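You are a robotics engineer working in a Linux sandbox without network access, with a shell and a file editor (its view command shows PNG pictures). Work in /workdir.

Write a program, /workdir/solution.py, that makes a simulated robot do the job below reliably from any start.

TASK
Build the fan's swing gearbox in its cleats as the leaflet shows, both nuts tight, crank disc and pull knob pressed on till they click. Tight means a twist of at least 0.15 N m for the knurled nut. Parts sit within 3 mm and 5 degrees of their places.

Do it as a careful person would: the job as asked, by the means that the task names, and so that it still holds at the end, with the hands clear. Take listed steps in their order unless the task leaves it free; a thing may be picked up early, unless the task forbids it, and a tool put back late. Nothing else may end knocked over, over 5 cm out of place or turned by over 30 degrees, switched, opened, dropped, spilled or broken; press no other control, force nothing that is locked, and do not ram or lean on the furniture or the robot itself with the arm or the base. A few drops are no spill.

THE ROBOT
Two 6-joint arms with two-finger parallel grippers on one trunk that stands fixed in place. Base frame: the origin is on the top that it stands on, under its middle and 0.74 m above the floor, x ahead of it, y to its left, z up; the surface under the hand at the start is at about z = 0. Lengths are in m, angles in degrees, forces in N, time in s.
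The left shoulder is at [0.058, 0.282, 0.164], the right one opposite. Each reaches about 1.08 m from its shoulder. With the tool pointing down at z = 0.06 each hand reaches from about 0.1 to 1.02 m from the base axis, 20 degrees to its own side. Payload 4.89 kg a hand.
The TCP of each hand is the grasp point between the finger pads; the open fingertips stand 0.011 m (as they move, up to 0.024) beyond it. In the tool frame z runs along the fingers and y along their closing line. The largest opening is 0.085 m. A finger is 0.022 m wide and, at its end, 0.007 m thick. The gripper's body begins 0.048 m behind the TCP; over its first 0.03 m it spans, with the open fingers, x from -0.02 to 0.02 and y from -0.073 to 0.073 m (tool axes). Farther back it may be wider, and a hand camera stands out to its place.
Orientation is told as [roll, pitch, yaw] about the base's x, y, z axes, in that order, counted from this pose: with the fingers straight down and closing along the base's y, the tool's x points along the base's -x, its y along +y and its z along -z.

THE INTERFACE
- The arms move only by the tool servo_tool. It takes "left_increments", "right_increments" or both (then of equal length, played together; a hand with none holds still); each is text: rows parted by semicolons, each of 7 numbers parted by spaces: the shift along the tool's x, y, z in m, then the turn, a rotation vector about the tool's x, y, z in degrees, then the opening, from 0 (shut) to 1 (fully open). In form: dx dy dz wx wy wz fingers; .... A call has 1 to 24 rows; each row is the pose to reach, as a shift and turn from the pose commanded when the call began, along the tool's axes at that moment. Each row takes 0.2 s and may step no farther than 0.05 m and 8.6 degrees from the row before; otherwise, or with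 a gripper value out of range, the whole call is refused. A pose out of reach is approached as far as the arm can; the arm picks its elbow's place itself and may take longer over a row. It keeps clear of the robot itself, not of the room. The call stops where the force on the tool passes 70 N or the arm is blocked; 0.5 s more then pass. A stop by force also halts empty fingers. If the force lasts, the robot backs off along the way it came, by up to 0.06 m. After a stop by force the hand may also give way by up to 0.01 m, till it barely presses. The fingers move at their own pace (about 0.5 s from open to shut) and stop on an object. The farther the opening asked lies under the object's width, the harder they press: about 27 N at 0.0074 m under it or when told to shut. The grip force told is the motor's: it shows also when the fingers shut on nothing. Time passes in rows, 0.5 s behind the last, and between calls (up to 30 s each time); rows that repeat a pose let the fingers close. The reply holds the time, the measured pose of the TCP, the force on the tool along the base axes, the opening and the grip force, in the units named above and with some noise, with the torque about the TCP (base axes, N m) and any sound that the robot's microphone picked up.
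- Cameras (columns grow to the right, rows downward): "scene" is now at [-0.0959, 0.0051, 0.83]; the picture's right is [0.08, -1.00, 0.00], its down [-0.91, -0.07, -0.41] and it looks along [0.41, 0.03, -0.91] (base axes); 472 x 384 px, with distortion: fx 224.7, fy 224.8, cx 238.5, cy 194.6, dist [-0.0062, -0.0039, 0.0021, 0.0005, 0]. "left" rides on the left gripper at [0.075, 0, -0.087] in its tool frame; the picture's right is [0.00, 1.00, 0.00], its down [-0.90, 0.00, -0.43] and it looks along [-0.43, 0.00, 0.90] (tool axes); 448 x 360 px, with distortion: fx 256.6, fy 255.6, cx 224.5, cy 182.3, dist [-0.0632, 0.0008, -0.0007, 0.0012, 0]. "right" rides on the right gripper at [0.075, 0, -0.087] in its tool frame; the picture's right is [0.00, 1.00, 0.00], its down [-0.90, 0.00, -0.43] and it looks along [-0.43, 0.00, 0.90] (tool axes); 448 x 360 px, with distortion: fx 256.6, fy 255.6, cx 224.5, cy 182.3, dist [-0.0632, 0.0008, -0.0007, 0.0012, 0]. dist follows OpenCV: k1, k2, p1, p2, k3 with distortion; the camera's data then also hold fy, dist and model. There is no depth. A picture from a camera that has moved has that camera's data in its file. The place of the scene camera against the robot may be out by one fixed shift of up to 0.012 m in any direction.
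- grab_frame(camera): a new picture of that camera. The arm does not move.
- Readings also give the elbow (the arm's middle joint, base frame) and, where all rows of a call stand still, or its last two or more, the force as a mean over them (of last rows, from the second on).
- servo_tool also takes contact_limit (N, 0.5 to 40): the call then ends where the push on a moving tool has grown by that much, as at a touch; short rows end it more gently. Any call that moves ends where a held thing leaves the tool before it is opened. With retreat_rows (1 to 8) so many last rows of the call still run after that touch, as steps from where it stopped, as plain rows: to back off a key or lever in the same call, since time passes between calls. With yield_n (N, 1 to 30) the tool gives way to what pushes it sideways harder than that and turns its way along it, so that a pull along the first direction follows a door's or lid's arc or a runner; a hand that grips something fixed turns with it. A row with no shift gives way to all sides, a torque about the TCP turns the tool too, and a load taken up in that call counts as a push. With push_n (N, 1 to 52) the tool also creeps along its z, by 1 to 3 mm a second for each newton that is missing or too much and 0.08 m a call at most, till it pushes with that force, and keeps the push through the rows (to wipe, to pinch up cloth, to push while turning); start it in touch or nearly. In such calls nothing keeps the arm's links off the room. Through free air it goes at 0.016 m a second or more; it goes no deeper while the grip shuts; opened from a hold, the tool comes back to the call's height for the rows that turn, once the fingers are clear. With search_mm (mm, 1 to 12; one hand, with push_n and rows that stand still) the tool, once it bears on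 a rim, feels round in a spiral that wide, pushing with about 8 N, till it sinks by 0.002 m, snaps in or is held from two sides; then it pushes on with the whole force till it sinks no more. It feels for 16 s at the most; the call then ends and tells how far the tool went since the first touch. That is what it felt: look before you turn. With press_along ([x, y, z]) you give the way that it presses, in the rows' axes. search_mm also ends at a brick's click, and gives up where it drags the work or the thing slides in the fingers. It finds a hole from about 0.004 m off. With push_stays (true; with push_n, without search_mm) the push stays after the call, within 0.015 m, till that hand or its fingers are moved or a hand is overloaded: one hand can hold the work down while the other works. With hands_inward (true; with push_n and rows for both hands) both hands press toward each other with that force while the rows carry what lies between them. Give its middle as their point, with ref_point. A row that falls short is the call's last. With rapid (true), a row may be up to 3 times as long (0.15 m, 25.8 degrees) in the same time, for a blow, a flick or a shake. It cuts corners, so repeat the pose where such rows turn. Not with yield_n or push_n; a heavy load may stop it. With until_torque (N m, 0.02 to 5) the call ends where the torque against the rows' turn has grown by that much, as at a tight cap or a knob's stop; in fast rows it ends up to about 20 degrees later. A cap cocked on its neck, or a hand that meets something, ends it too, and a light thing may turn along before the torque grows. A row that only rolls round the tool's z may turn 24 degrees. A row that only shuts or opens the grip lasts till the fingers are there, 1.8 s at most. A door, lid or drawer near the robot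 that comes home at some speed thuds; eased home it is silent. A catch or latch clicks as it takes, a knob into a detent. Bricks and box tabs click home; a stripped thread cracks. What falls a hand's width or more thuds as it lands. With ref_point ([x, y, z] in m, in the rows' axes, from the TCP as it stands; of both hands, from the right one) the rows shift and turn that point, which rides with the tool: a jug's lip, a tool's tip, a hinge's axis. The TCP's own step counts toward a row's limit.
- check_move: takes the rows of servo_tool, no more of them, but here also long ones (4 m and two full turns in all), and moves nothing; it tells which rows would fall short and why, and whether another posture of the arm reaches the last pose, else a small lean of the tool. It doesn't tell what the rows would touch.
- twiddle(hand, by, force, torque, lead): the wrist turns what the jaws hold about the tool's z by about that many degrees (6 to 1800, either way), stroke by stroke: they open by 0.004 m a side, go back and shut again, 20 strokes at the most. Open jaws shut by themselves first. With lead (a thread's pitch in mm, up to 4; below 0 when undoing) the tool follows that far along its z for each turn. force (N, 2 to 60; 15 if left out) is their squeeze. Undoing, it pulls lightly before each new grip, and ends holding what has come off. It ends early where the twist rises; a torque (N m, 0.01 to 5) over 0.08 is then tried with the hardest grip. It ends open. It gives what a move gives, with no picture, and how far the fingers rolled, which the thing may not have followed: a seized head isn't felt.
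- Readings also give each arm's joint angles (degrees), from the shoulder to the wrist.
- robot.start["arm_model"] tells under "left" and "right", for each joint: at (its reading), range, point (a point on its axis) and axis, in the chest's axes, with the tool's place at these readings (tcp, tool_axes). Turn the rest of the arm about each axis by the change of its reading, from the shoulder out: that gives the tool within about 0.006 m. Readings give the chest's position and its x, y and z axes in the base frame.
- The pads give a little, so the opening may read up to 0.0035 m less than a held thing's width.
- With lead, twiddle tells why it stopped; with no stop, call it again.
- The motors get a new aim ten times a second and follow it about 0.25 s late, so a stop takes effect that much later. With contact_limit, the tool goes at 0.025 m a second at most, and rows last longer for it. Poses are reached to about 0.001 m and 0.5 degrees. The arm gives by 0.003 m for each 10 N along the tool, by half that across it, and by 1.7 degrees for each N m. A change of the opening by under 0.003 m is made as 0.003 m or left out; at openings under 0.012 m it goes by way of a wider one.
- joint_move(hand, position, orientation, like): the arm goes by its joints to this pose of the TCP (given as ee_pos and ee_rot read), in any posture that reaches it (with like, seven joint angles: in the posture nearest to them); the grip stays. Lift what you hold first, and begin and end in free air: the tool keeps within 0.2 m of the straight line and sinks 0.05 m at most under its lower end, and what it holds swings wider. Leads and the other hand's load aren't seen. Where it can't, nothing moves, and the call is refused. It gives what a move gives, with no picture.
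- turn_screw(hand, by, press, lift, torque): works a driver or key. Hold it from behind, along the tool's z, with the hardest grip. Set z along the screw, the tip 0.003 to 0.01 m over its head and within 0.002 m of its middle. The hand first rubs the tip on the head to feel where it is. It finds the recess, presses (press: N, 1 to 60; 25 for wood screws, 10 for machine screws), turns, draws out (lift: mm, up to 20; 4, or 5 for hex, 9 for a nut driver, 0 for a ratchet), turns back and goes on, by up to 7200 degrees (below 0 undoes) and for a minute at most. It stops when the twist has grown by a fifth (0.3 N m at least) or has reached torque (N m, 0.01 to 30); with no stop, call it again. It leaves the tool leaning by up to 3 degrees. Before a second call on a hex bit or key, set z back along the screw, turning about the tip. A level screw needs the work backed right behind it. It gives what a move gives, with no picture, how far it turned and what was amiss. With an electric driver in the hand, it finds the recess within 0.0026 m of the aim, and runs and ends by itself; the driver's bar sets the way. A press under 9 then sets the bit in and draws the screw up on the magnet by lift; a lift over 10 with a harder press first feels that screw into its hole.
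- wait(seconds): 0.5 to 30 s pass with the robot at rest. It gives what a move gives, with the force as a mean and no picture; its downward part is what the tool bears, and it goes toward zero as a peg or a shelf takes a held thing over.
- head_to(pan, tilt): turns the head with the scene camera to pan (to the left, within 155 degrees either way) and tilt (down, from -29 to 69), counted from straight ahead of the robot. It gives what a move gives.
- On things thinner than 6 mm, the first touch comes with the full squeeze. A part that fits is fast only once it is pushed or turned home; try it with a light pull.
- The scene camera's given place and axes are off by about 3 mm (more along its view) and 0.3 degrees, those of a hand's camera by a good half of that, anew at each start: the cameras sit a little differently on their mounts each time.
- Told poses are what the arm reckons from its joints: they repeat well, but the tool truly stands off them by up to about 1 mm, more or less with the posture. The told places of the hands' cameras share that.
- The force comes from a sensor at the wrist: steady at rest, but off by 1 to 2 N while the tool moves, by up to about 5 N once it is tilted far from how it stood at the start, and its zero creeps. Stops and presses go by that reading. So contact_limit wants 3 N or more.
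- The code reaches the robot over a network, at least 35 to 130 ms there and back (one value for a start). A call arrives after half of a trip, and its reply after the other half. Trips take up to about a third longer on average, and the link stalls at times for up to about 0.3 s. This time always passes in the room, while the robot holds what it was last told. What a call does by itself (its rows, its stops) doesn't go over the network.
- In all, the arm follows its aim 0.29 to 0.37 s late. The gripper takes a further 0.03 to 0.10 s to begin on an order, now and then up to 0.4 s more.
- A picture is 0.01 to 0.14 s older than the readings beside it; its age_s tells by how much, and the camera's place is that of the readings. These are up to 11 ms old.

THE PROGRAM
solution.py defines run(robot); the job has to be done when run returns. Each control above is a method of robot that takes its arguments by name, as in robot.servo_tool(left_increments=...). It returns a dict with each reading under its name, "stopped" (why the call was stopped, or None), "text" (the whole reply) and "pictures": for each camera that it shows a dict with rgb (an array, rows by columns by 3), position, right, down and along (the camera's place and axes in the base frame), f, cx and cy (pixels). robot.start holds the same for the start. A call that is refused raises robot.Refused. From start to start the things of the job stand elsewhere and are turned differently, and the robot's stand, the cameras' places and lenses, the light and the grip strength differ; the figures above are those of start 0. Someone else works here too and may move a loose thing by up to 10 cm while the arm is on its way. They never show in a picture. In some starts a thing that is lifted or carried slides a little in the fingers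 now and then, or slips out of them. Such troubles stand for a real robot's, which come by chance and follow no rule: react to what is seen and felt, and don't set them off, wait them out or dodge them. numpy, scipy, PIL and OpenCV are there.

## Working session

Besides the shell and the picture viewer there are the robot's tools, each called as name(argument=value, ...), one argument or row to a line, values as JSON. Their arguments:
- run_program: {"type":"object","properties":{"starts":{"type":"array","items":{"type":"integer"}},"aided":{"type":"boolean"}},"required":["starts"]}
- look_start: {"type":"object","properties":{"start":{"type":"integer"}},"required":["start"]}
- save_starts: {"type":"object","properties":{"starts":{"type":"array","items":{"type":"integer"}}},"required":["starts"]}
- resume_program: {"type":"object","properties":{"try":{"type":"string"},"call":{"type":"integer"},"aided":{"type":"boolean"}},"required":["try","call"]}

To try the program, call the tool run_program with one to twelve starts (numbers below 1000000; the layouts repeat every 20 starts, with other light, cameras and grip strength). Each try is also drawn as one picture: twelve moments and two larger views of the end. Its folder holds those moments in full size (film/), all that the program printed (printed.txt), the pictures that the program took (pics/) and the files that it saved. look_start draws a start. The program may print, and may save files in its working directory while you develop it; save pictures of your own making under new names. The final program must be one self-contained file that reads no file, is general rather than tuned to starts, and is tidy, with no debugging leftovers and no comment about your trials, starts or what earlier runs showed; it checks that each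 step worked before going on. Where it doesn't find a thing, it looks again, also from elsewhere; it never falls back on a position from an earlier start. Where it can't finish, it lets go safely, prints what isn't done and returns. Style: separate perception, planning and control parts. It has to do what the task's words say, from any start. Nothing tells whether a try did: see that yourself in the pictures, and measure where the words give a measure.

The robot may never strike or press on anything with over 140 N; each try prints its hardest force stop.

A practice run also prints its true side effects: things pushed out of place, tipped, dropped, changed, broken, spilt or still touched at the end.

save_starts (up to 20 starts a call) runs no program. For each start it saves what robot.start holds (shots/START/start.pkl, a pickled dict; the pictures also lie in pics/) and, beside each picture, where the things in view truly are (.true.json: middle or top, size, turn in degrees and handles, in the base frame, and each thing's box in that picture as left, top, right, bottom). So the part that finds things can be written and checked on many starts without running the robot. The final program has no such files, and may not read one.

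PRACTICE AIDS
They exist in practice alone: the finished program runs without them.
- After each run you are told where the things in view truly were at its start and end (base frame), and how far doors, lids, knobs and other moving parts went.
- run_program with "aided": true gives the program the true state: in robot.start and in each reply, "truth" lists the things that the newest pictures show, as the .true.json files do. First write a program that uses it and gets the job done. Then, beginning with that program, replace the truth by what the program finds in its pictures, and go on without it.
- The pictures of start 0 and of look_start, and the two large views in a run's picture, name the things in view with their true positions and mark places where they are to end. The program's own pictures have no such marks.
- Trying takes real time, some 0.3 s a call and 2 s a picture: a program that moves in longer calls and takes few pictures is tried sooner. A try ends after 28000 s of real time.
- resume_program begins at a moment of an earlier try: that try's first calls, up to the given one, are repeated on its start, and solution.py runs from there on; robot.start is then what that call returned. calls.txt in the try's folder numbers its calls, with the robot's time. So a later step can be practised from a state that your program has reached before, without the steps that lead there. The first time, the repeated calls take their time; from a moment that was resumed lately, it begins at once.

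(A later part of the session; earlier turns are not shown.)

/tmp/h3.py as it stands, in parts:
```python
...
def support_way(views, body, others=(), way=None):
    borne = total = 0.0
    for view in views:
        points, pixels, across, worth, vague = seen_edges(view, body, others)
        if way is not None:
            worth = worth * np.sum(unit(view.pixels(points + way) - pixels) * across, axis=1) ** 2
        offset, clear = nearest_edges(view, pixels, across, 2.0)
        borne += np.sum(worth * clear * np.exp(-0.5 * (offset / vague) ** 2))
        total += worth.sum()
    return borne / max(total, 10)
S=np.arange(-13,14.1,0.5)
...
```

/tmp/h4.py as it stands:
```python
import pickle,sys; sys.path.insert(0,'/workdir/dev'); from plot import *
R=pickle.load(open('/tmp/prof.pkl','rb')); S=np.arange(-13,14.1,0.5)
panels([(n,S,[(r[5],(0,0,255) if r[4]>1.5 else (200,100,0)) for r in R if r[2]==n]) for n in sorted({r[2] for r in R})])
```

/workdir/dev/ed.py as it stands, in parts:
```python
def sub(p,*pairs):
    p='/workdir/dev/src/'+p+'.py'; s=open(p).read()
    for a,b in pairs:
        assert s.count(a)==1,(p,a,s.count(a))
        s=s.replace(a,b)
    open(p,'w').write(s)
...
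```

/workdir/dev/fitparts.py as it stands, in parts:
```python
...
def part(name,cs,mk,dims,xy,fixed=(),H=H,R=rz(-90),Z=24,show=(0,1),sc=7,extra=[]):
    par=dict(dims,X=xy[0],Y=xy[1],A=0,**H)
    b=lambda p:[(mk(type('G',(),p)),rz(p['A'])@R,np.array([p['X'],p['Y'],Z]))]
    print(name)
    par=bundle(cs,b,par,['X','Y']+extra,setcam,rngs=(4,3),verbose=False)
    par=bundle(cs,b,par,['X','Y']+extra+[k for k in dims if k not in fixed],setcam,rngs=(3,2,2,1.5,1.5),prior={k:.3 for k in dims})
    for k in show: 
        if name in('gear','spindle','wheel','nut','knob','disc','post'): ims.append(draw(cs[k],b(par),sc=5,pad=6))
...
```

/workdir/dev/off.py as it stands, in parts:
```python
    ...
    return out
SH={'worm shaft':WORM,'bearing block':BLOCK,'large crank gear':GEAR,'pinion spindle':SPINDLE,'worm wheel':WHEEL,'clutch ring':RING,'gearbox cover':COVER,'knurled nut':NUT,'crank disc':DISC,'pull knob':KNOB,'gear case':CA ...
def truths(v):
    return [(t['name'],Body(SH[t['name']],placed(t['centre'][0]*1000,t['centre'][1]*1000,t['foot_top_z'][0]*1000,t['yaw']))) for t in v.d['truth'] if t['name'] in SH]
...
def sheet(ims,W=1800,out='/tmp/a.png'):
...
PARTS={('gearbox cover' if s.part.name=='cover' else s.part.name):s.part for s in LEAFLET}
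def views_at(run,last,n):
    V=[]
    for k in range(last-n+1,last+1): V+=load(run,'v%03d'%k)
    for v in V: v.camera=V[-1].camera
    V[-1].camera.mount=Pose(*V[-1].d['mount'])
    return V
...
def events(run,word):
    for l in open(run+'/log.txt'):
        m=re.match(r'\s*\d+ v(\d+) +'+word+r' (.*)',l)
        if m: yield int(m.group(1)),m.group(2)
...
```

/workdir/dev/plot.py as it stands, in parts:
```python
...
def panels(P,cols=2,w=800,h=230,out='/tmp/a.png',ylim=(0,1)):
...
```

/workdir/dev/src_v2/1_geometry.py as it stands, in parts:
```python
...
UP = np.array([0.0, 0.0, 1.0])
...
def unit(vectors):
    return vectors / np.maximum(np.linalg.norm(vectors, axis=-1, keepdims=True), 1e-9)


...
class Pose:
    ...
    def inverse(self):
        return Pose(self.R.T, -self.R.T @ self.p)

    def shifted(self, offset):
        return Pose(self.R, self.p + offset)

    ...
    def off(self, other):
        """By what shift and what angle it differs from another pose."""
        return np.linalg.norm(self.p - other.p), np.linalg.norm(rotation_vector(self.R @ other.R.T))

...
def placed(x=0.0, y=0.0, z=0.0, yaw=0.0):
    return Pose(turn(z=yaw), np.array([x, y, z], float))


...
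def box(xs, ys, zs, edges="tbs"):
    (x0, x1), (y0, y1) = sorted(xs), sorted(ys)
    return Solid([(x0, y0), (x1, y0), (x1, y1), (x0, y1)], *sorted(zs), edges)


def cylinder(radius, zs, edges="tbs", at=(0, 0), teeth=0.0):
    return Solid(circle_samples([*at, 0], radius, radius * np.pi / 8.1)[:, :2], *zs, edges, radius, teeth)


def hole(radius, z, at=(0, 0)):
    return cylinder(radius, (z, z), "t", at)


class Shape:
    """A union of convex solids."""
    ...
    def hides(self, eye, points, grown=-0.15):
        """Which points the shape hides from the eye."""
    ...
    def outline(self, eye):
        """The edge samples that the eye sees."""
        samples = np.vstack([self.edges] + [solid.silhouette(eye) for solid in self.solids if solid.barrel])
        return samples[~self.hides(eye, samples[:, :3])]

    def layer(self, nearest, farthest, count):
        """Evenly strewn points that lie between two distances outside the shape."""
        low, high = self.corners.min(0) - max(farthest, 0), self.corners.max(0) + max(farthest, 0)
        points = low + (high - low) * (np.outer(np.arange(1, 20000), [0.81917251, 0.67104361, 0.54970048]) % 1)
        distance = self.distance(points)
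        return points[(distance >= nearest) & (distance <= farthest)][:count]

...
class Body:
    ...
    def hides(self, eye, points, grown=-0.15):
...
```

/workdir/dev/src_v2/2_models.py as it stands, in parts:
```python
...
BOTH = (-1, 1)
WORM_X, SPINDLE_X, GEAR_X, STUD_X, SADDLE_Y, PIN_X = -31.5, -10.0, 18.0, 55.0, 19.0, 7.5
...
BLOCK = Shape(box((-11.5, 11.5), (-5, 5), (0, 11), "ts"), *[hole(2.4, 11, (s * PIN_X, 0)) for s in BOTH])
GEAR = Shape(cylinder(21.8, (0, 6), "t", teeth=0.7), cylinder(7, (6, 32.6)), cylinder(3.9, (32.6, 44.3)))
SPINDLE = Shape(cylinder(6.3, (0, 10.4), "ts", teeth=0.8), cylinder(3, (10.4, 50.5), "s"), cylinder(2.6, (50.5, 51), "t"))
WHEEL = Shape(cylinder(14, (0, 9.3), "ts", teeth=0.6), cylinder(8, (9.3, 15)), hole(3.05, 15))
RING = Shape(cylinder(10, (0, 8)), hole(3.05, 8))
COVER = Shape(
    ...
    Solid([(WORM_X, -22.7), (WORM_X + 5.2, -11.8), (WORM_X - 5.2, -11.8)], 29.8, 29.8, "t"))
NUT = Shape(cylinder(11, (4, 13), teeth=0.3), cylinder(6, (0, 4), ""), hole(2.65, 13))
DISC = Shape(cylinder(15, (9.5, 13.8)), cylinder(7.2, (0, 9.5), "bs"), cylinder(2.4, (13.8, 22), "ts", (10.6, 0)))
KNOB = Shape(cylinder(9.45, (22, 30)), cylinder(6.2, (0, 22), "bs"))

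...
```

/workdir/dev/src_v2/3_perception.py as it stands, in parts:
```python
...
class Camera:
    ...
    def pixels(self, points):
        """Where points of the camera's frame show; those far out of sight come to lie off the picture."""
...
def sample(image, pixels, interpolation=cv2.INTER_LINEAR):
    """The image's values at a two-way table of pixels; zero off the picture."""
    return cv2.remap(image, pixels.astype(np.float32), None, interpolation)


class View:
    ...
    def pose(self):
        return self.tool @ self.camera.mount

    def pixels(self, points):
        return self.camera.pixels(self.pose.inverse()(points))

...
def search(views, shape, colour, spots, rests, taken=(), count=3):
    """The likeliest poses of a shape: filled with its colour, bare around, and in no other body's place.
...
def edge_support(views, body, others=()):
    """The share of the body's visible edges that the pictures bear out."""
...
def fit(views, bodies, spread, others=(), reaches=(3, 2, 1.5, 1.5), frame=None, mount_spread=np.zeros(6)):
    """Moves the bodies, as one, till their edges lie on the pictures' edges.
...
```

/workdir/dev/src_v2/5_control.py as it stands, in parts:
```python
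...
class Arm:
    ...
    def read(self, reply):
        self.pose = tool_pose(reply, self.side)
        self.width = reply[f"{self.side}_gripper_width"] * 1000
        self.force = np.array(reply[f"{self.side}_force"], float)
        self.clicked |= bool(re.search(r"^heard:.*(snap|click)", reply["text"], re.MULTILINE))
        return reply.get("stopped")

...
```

View /tmp/a.png

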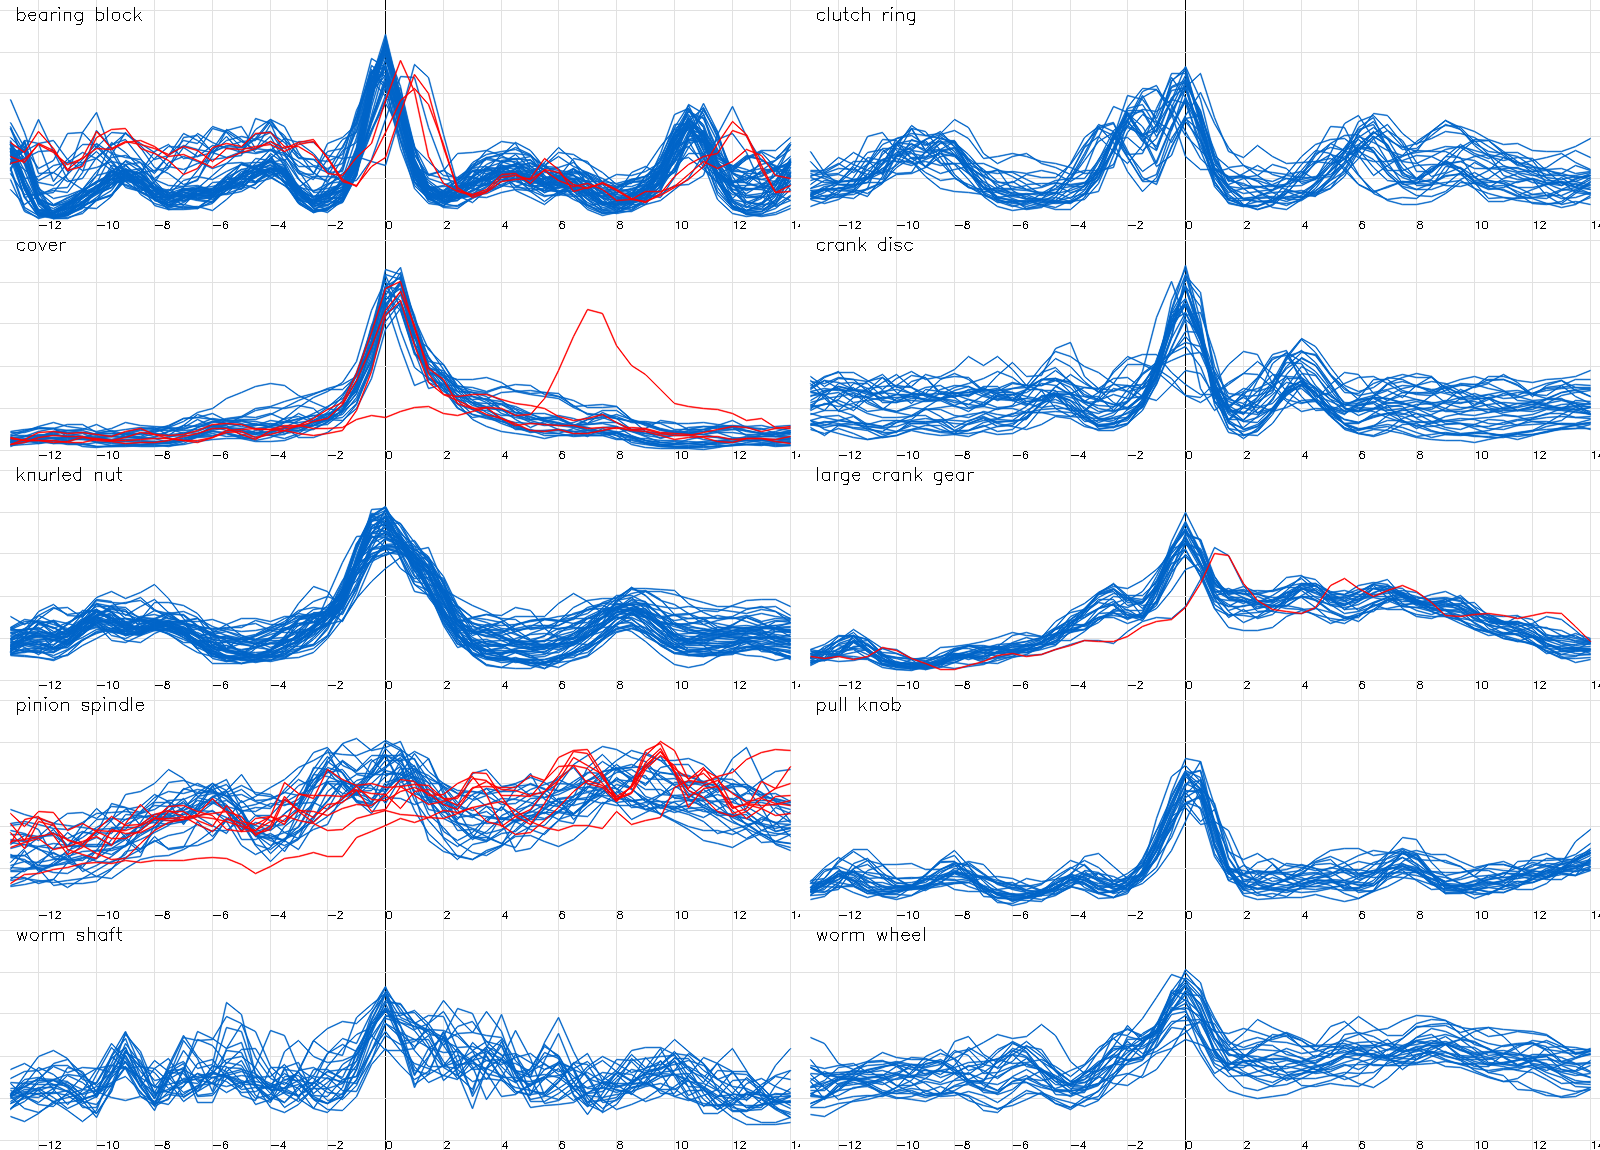

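```bash
cd /workdir && cat > /tmp/h.py <<'E'
exec(open('/workdir/dev/off.py').read())
ims=[]
def crop(v,b,sc,pad,dots=True):
    uv=v.pixels(b.pose(b.shape.corners)); lo=np.clip(uv.min(0)-pad,0,None).astype(int); hi=(uv.max(0)+pad).astype(int)
    im=v.d['pic']['rgb'][lo[1]:hi[1],lo[0]:hi[0],::-1].astype(np.float32); im=(255*(im/255)**0.6).astype(np.uint8)
    im=cv2.resize(im,None,fx=sc,fy=sc,interpolation=cv2.INTER_CUBIC)
    if dots:
        for a,c in((v.pixels(b.pose(b.shape.outline(b.pose.inverse()(v.pose.p))[:,:3]))-lo+.5)*sc-.5): cv2.circle(im,(int(round(a)),int(round(c))),1,(0,255,0),-1)
    return im[::-1,::-1]
for run in('runs/020_start4','runs/020_start14','runs/020_start18'):
  for name,sh,sc in(('clutch ring',RING,6),('pinion spindle',SPINDLE,6)):
    k=[k for k,x in events(run,'take') if name in x][0]
    for kk in(k+1,k+2):
        v=views_at(run,kk,1)[0]; ims.append(crop(v,Body(sh,v.tool@Pose(*v.d['held'])),sc,6))
for run in('runs/020_start4','runs/020_start14','runs/020_start18'):
    k=[k for k,x in events(run,'confirm') if 'ring' in x.split()[1]][0]
    for v in views_at(run,k,3)[::2]:
        ims.append(crop(v,[b for n,b in truths(v) if n=='clutch ring'][0],7,5,False))
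sheet(ims)
E
python /tmp/h.py
```

```text
(no output)
```

View /tmp/a.png

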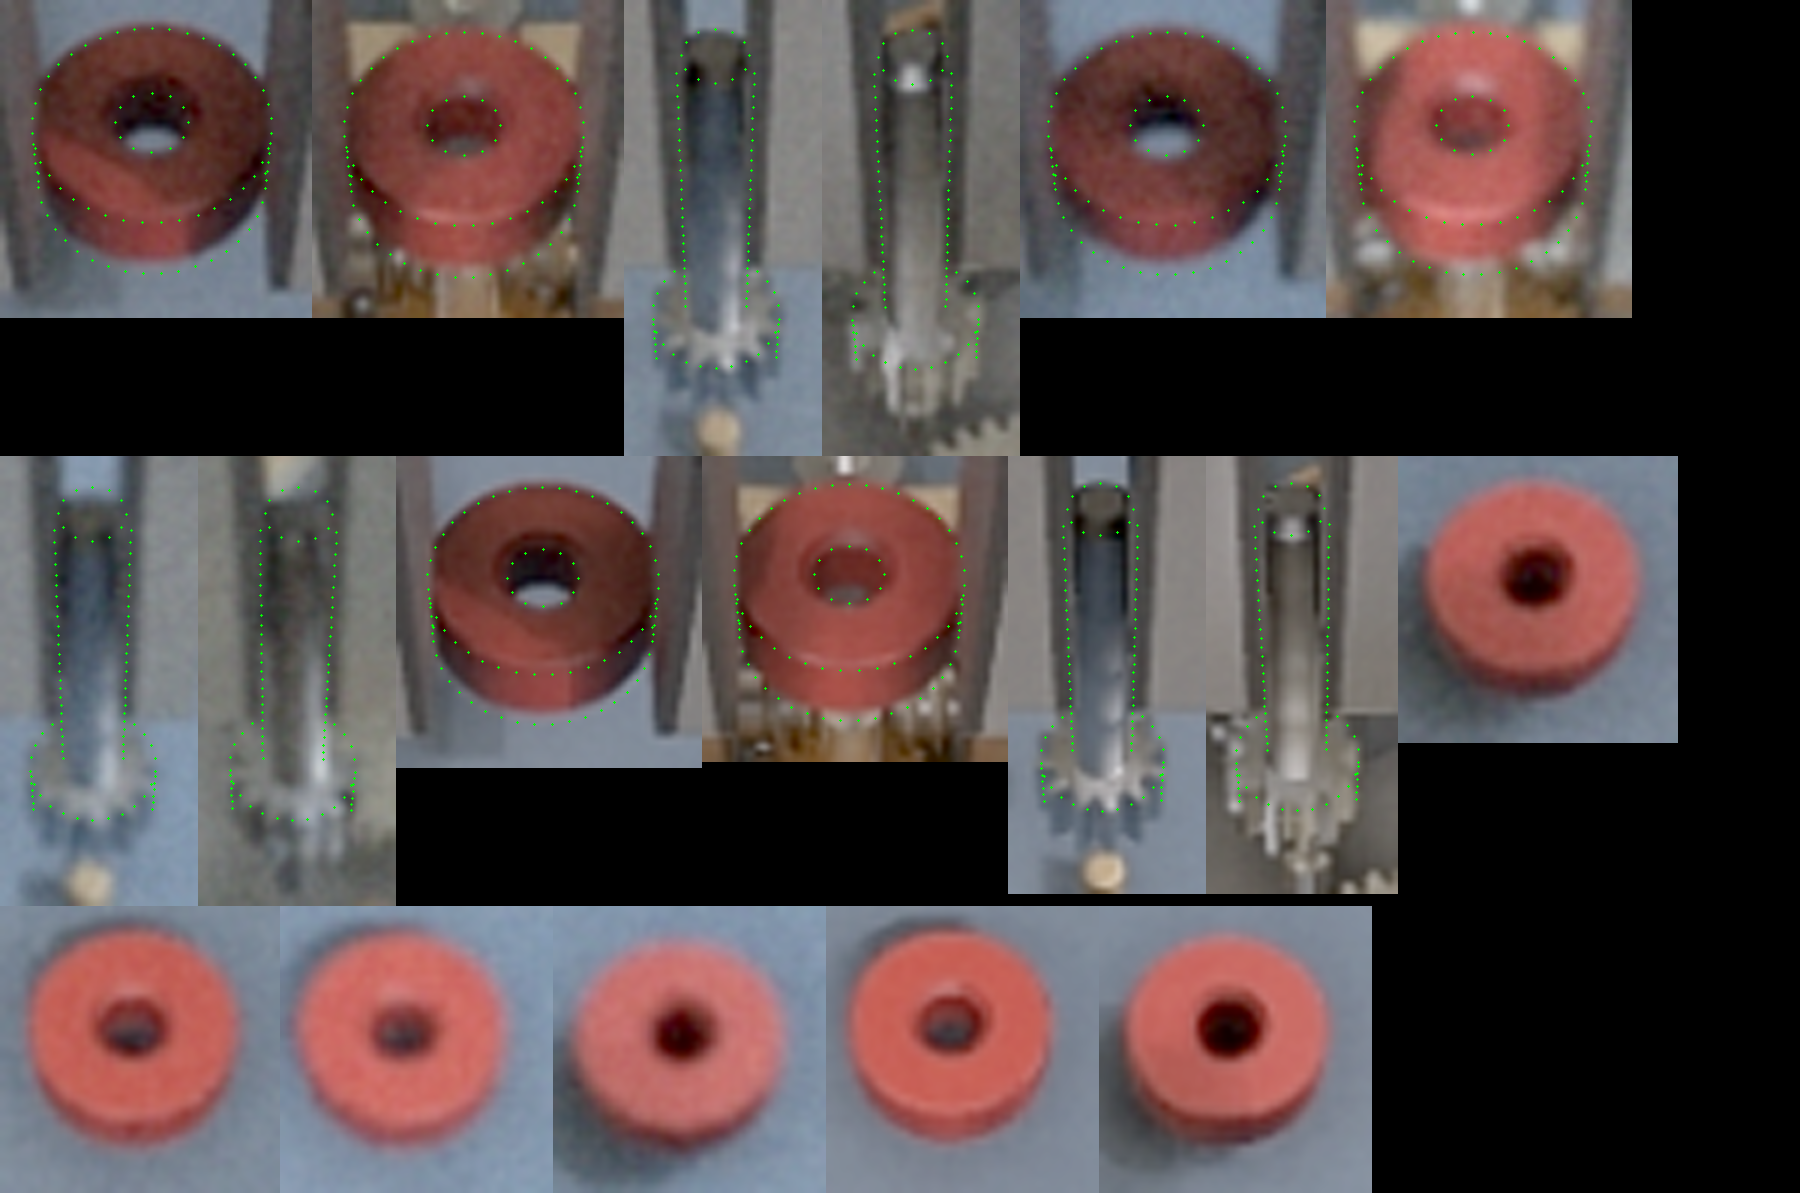

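```bash
cd /workdir && cat > /tmp/h5.py <<'E'
exec(open('/workdir/dev/off.py').read())
# tune shape numbers on in-hand and on-board pictures
def data(name):
    D=[]
    for run in sorted(glob.glob('runs/020*')):
        ks=[k for k,x in events(run,'take') if name in x and 'True' in x]
        k=ks[-1]; v=views_at(run,k+1,1)[0]; D.append(([v],v.tool@Pose(*v.d['held'])))
        k,x=[(k,x) for k,x in events(run,'confirm') if x.startswith(name) and 'None' not in x][0]
        p=[float(t) for t in re.search(r'\[(.*?)\]',x).group(1).split()]; yaw=float(re.search(r'yaw (\S+)',x).group(1))
        D.append((views_at(run,k,3),placed(*p,yaw)))
    return D
def score(D,shape):
    s=[]
    for V,p in D:
        b=Body(shape,p); fit(V,[b],(.5,.5,.05,0,0,0),reaches=(2,1.5)); s.append(edge_support(V,b))
    return np.mean(s[::2]).round(3),np.mean(s[1::2]).round(3)
D=data('clutch ring')
for r,z0,z1,h in[(10,0,8,3.05),(10,.7,8,3.05),(10,1.2,8,3.05),(10,1.7,8,3.05),(9.7,.7,8,3.05),(9.7,1.2,8,3.05),(9.85,1.2,8,3.3),(9.85,1.2,8,3.6),(9.85,1.2,8,3.9),(9.85,1.2,8.3,3.3),(9.85,1.2,7.7,3.3)]:
    print(r,z0,z1,h,score(D,Shape(cylinder(r,(z0,z1)),cylinder(8,(0,max(z0,.1)),""),hole(h,z1))))
D=data('knurled nut')
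for r,z0,z1,h in[(11,4,13,2.65),(11,3,13,2.65),(11,5,13,2.65),(11.3,4,13,2.65),(10.7,4,13,2.65),(11,4,12.5,2.65),(11,4,13.4,2.65),(11,4,13,3),(11,4,13,2.3)]:
    print(r,z0,z1,h,score(D,Shape(cylinder(r,(z0,z1),teeth=.3),cylinder(6,(0,z0),""),hole(h,z1))))
D=data('crank disc')
for r,z0,z1,pr,pz,px in[(15,9.5,13.8,2.4,22,10.6),(14.7,9.5,13.8,2.4,22,10.6),(15,10.5,13.8,2.4,22,10.6),(15,8.5,13.8,2.4,22,10.6),(15,9.5,14.3,2.4,22,10.6),(15,9.5,13.3,2.4,22,10.6),(15,9.5,13.8,2.1,22,10.6),(15,9.5,13.8,2.4,21.4,10.6),(15,9.5,13.8,2.4,22,10.2),(15,9.5,13.8,2.4,22,11)]:
    print(r,z0,z1,pr,pz,px,score(D,Shape(cylinder(r,(z0,z1)),cylinder(7.2,(0,z0),"bs"),cylinder(pr,(z1,pz),"ts",(px,0)))))
E
python /tmp/h5.py
```

```text
10 0 8 3.05 (np.float64(0.632), np.float64(0.768))
10 0.7 8 3.05 (np.float64(0.699), np.float64(0.81))
10 1.2 8 3.05 (np.float64(0.761), np.float64(0.84))
10 1.7 8 3.05 (np.float64(0.796), np.float64(0.857))
9.7 0.7 8 3.05 (np.float64(0.745), np.float64(0.747))
9.7 1.2 8 3.05 (np.float64(0.765), np.float64(0.754))
9.85 1.2 8 3.3 (np.float64(0.786), np.float64(0.805))
9.85 1.2 8 3.6 (np.float64(0.762), np.float64(0.763))
9.85 1.2 8 3.9 (np.float64(0.735), np.float64(0.734))
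9.85 1.2 8.3 3.3 (np.float64(0.757), np.float64(0.795))
9.85 1.2 7.7 3.3 (np.float64(0.792), np.float64(0.804))
11 4 13 2.65 (np.float64(0.793), np.float64(0.773))
11 3 13 2.65 (np.float64(0.726), np.float64(0.743))
11 5 13 2.65 (np.float64(0.771), np.float64(0.775))
11.3 4 13 2.65 (np.float64(0.706), np.float64(0.754))
10.7 4 13 2.65 (np.float64(0.79), np.float64(0.689))
11 4 12.5 2.65 (np.float64(0.779), np.float64(0.778))
11 4 13.4 2.65 (np.float64(0.774), np.float64(0.756))
11 4 13 3 (np.float64(0.714), np.float64(0.725))
11 4 13 2.3 (np.float64(0.779), np.float64(0.798))
15 9.5 13.8 2.4 22 10.6 (np.float64(0.687), np.float64(0.689))
14.7 9.5 13.8 2.4 22 10.6 (np.float64(0.689), np.float64(0.729))
15 10.5 13.8 2.4 22 10.6 (np.float64(0.703), np.float64(0.703))
15 8.5 13.8 2.4 22 10.6 (np.float64(0.572), np.float64(0.637))
15 9.5 14.3 2.4 22 10.6 (np.float64(0.604), np.float64(0.64))
15 9.5 13.3 2.4 22 10.6 (np.float64(0.716), np.float64(0.712))
15 9.5 13.8 2.1 22 10.6 (np.float64(0.647), np.float64(0.66))
15 9.5 13.8 2.4 21.4 10.6 (np.float64(0.679), np.float64(0.693))
15 9.5 13.8 2.4 22 10.2 (np.float64(0.665), np.float64(0.682))
15 9.5 13.8 2.4 22 11 (np.float64(0.669), np.float64(0.674))
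```

```bash
cd /workdir && cat > /tmp/h6.py <<'E'
src5=open('/tmp/h5.py').read().split("D=data('clutch ring')")[0]; exec(src5)
M={
'clutch ring':(lambda r,z0,z1,h:Shape(cylinder(r,(z0,z1)),cylinder(8,(0,z0),""),hole(h,z1)),[10,1.7,8,3.05]),
'crank disc':(lambda r,z0,z1,pr,pz,px,hr:Shape(cylinder(r,(z0,z1)),cylinder(hr,(0,z0),"bs"),cylinder(pr,(z1,pz),"ts",(px,0))),[15,10,13.5,2.4,22,10.6,7.2]),
'knurled nut':(lambda r,z0,z1,h:Shape(cylinder(r,(z0,z1),teeth=.3),cylinder(6,(0,z0),""),hole(h,z1)),[11,4,13,2.65]),
'pull knob':(lambda r,z0,z1,r2:Shape(cylinder(r,(z0,z1)),cylinder(r2,(0,z0),"bs")),[9.45,22,30,6.2]),
'worm wheel':(lambda r,z0,r2,z1,h:Shape(cylinder(r,(0,z0),"ts",teeth=.6),cylinder(r2,(z0,z1)),hole(h,z1)),[14,9.3,8,15,3.05]),
'large crank gear':(lambda r,z0,r2,z1,r3,z2:Shape(cylinder(r,(0,z0),"t",teeth=.7),cylinder(r2,(z0,z1)),cylinder(r3,(z1,z2))),[21.8,6,7,32.6,3.9,44.3]),
'pinion spindle':(lambda r,z0,r2,z1,r3,z2:Shape(cylinder(r,(0,z0),"ts",teeth=.8),cylinder(r2,(z0,z1),"s"),cylinder(r3,(z1,max(z2,z1+.1)),"t")),[6.3,10.4,3,50.5,2.6,51]),
'bearing block':(lambda a,b,z,h:Shape(box((-a,a),(-b,b),(0,z),"ts"),*[hole(h,z,(s*PIN_X,0)) for s in BOTH]),[11.5,5,11,2.4]),
}
for name in sys.argv[1:]:
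    f,p=M[name]; D=data(name); s0=score(D,f(*p)); best=sum(s0); p=list(p)
    for step in(.6,.3,.15):
        for i in range(len(p)):
            for d in(step,-step):
                moved=False
                while True:
                    q=list(p); q[i]+=d; s=sum(score(D,f(*q)))
                    if s>best+0.002: best,p,moved=s,q,True
                    else: break
                if moved: break
    print(name,M[name][1],s0,'->',np.round(p,2).tolist(),score(D,f(*p)),flush=True)
E
(python /tmp/h6.py 'clutch ring' 'crank disc' 'knurled nut' 'pull knob' > /tmp/o1 &) ; python /tmp/h6.py 'worm wheel' 'large crank gear' 'pinion spindle' 'bearing block' > /tmp/o2; sleep 5; cat /tmp/o1 /tmp/o2 | sed 's/np.float64//g'
```

```text
clutch ring [10, 1.7, 8, 3.05] ((0.796), (0.857)) -> [10.0, 2.0, 8.0, 3.05] ((0.798), (0.862))
crank disc [15, 10, 13.5, 2.4, 22, 10.6, 7.2] ((0.712), (0.717)) -> [15.0, 9.85, 13.5, 2.55, 22.0, 10.6, 7.2] ((0.721), (0.721))
knurled nut [11, 4, 13, 2.65] ((0.793), (0.773)) -> [11.0, 4.3, 13.0, 2.5] ((0.805), (0.795))
pull knob [9.45, 22, 30, 6.2] ((0.682), (0.761)) -> [9.45, 22.0, 29.7, 6.35] ((0.73), (0.748))
worm wheel [14, 9.3, 8, 15, 3.05] ((0.713), (0.681)) -> [14.3, 9.3, 8.0, 15.0, 3.05] ((0.694), (0.704))
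large crank gear [21.8, 6, 7, 32.6, 3.9, 44.3] ((0.659), (0.62)) -> [22.85, 5.85, 7.0, 32.6, 3.9, 43.85] ((0.721), (0.73))
pinion spindle [6.3, 10.4, 3, 50.5, 2.6, 51] ((0.691), (0.698)) -> [6.6, 11.6, 3.0, 50.5, 1.7, 51.6] ((0.734), (0.728))
bearing block [11.5, 5, 11, 2.4] ((0.739), (0.649)) -> [11.5, 5.0, 11.0, 1.8] ((0.701), (0.73))
```

```bash
cd /workdir && cat dev/ed.py && python - <<'E'
exec(open('dev/ed.py').read())
sub('2_models',
("GEAR = Shape(cylinder(21.8, (0, 6), \"t\", teeth=0.7), cylinder(7, (6, 32.6)), cylinder(3.9, (32.6, 44.3)))","GEAR = Shape(cylinder(22.7, (0, 6), \"t\", teeth=0.7), cylinder(7, (6, 32.6)), cylinder(3.9, (32.6, 44)))"),
("SPINDLE = Shape(cylinder(6.3, (0, 10.4), \"ts\", teeth=0.8), cylinder(3, (10.4, 50.5), \"s\"), cylinder(2.6, (50.5, 51), \"t\"))","SPINDLE = Shape(cylinder(6.6, (0, 11), \"ts\", teeth=0.8), cylinder(3, (11, 50.5), \"s\"), cylinder(2.4, (50.5, 51), \"t\"))"),
("WHEEL = Shape(cylinder(14, (0, 9.3)","WHEEL = Shape(cylinder(14.3, (0, 9.3)"),
("RING = Shape(cylinder(10, (0, 8)), hole(3.05, 8))","RING = Shape(cylinder(10, (2, 8)), cylinder(8, (0, 2), \"\"), hole(3.05, 8))"),
("NUT = Shape(cylinder(11, (4, 13), teeth=0.3), cylinder(6, (0, 4), \"\"), hole(2.65, 13))","NUT = Shape(cylinder(11, (4.3, 13), teeth=0.3), cylinder(6, (0, 4.3), \"\"), hole(2.5, 13))"),
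("DISC = Shape(cylinder(15, (9.5, 13.8)), cylinder(7.2, (0, 9.5), \"bs\"), cylinder(2.4, (13.8, 22), \"ts\", (10.6, 0)))","DISC = Shape(cylinder(15, (10, 13.6)), cylinder(7.2, (0, 10), \"bs\"), cylinder(2.5, (13.6, 22), \"ts\", (10.6, 0)))"),
("KNOB = Shape(cylinder(9.45, (22, 30)), cylinder(6.2, (0, 22), \"bs\"))","KNOB = Shape(cylinder(9.45, (22, 29.8)), cylinder(6.3, (0, 22), \"bs\"))"))
E
sed -i 's|worth = worth \* np.sum(unit(view.pixels(points + way) - pixels) \* across, axis=1) \*\* 2|worth = worth * (np.sum(unit(view.pixels(points + way) - pixels) * across, axis=1)*EDGE_NOISE/vague) ** 2|; s|max(total, 10)|max(total, 5)|' /tmp/h3.py; python /tmp/h3.py; python /tmp/h4.py
```

```text
def sub(p,*pairs):
    p='/workdir/dev/src/'+p+'.py'; s=open(p).read()
    for a,b in pairs:
        assert s.count(a)==1,(p,a,s.count(a))
        s=s.replace(a,b)
    open(p,'w').write(s)
def block(p,start,end,new):
    p='/workdir/dev/src/'+p+'.py'; s=open(p).read(); i=s.index(start); j=s.index(end,i) if end else len(s)
    open(p,'w').write(s[:i]+new+s[j:])
```

View /tmp/a.png

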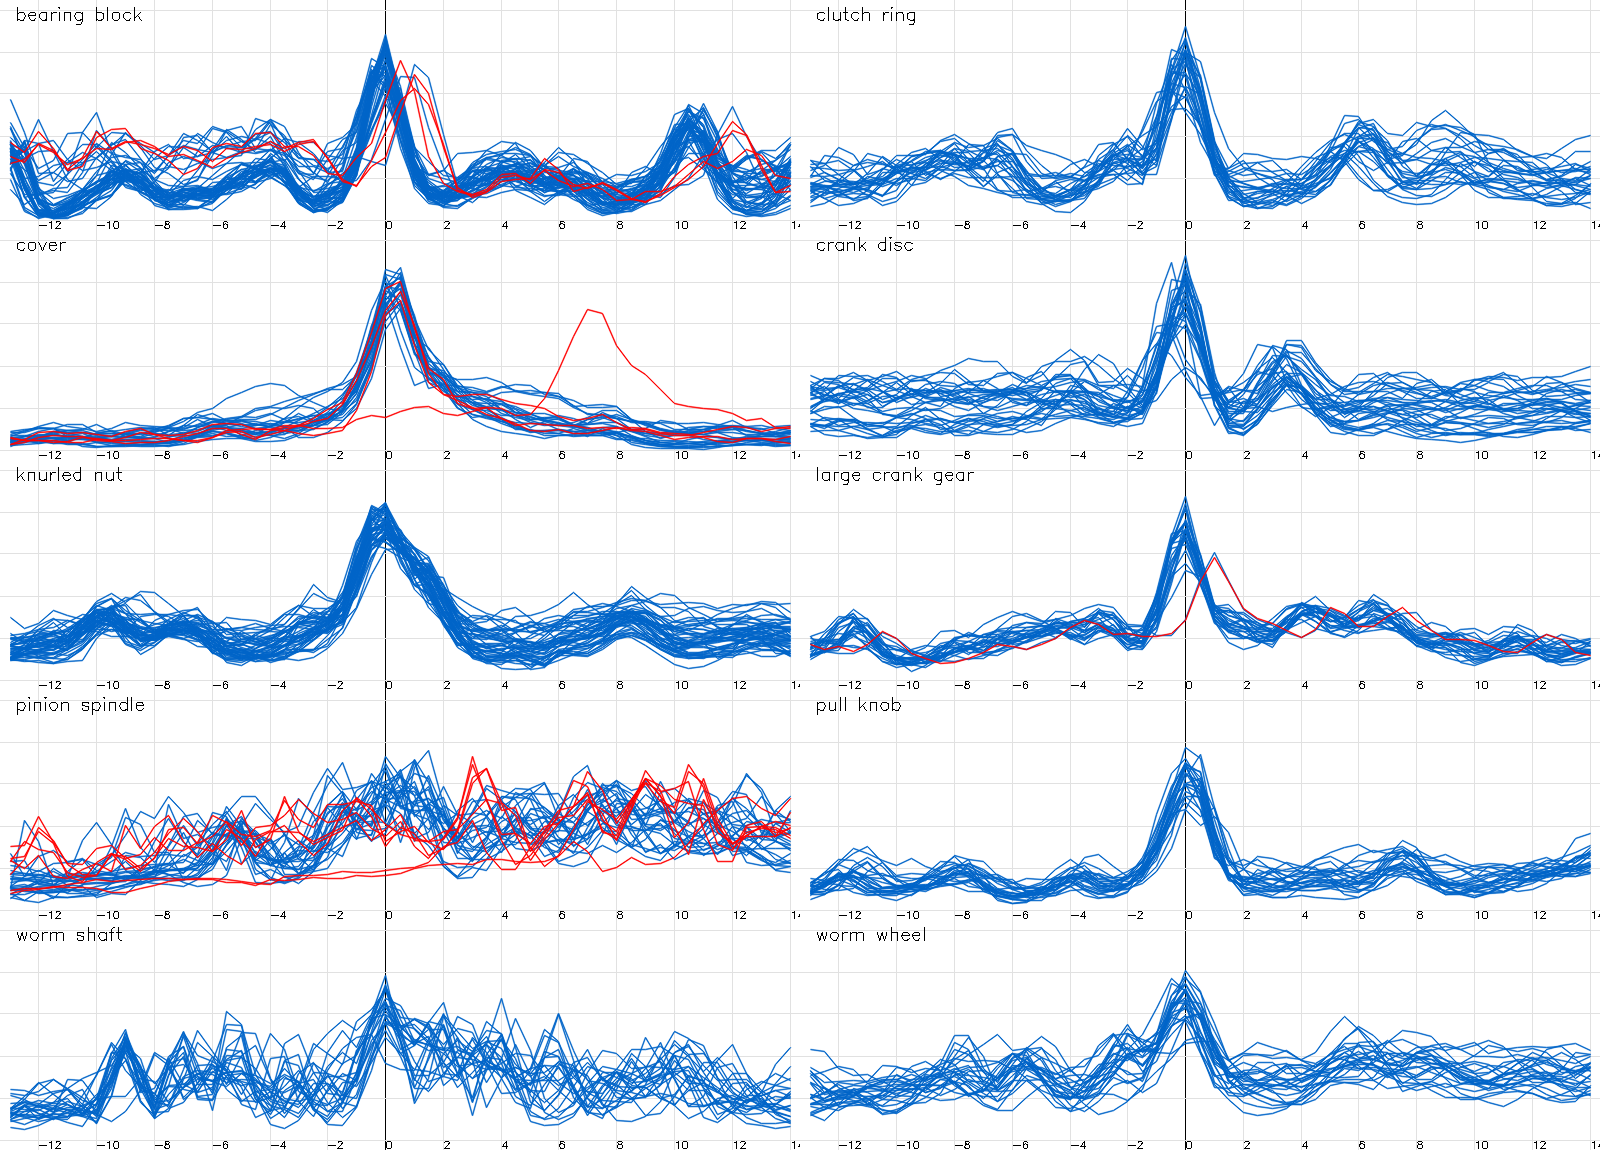

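```bash
cd /workdir && cat > /tmp/h7.py <<'E'
exec(open('/workdir/dev/off.py').read())
S=np.arange(-13,14.1,0.5)
from functools import lru_cache
@lru_cache(None)
def surf(shape): return np.vstack([shape.layer(-0.4,0.4,1500),shape.edges[:,:3]])
def slopes(view,points,way):
    px=view.pixels(points); d=unit(view.pixels(points+way)-px)*0.8
    g=sample(view.shades,px+d)-sample(view.shades,px-d)
    return g,sample(view.clear,px)>0.99
def profile(ref,view,shape,hold,mode):
    eye=(ref.tool@hold).inverse()(ref.pose.p); P=surf(shape); P=hold(P[~shape.hides(eye,P,-0.5)])
    g0,ok0=slopes(ref,ref.tool(P)[None],ref.tool.R[:,2])
    g,ok=slopes(view,view.tool(P[None]+S[:,None,None]*UP),view.tool.R[:,2])
    w=(ok0&ok)*1.0
    if mode==0:
        a,b=np.tanh(np.linalg.norm(g0,axis=2)/2),np.tanh(np.linalg.norm(g,axis=2)/2)
        a=a-(a*w).sum(1,keepdims=True)/w.sum(1,keepdims=True); b=b-(b*w).sum(1,keepdims=True)/w.sum(1,keepdims=True)
        return (a*b*w).sum(1)/np.sqrt((a*a*w).sum(1)*(b*b*w).sum(1))
    a,b=np.tanh(g0/1.5),np.tanh(g/1.5); w=w[...,None]
    return (a*b*w).sum((1,2))/np.sqrt((a*a*w).sum((1,2))*(b*b*w).sum((1,2)))
res=[[],[]]
for run in sorted(glob.glob('runs/020*')):
    L=open(run+'/log.txt').read().split('\n'); name=None
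    for l in L:
        m=re.match(r'\s*\d+ v(\d+) take True (.*) yaw',l)
        if m: name=m.group(2).split(' yaw')[0]; first=True; continue
        m=re.match(r'\s*\d+ v(\d+) +hold d',l)
        if not m: continue
        k=int(m.group(1)); v=views_at(run,k,1)[0]; part=PARTS['gearbox cover' if name=='cover' else name]
        if first: hold=Pose(*v.d['held']); ref=v
        T=[t for t in v.d['truth'] if name in t['name']]
        dz=np.nan
        if T:
            t=min(T,key=lambda t:np.hypot(*(np.array(t['centre'][:2])*1000-v.tool.p[:2]))); dz=(v.tool@hold).p[2]-t['foot_top_z'][0]*1000
        if first:
            dz0=dz; hold=hold.shifted([0,0,dz if dz>3 else 0])
        else:
            for mode in(0,1): res[mode].append((run,k,name,first,dz if dz0<=3 else 0,profile(ref,v,part.shape,hold,mode)))
        first=False
sys.path.insert(0,'/workdir/dev'); from plot import *
names=sorted({r[2] for r in res[0]})
panels([(n,S,[(r[5],(0,0,255) if r[4]>1.5 else (200,100,0)) for r in R if r[2]==n]) for n in names for R in res],cols=4,w=450,h=220,ylim=(-.25,1))
E
python /tmp/h7.py
```

```text
(no output)
```

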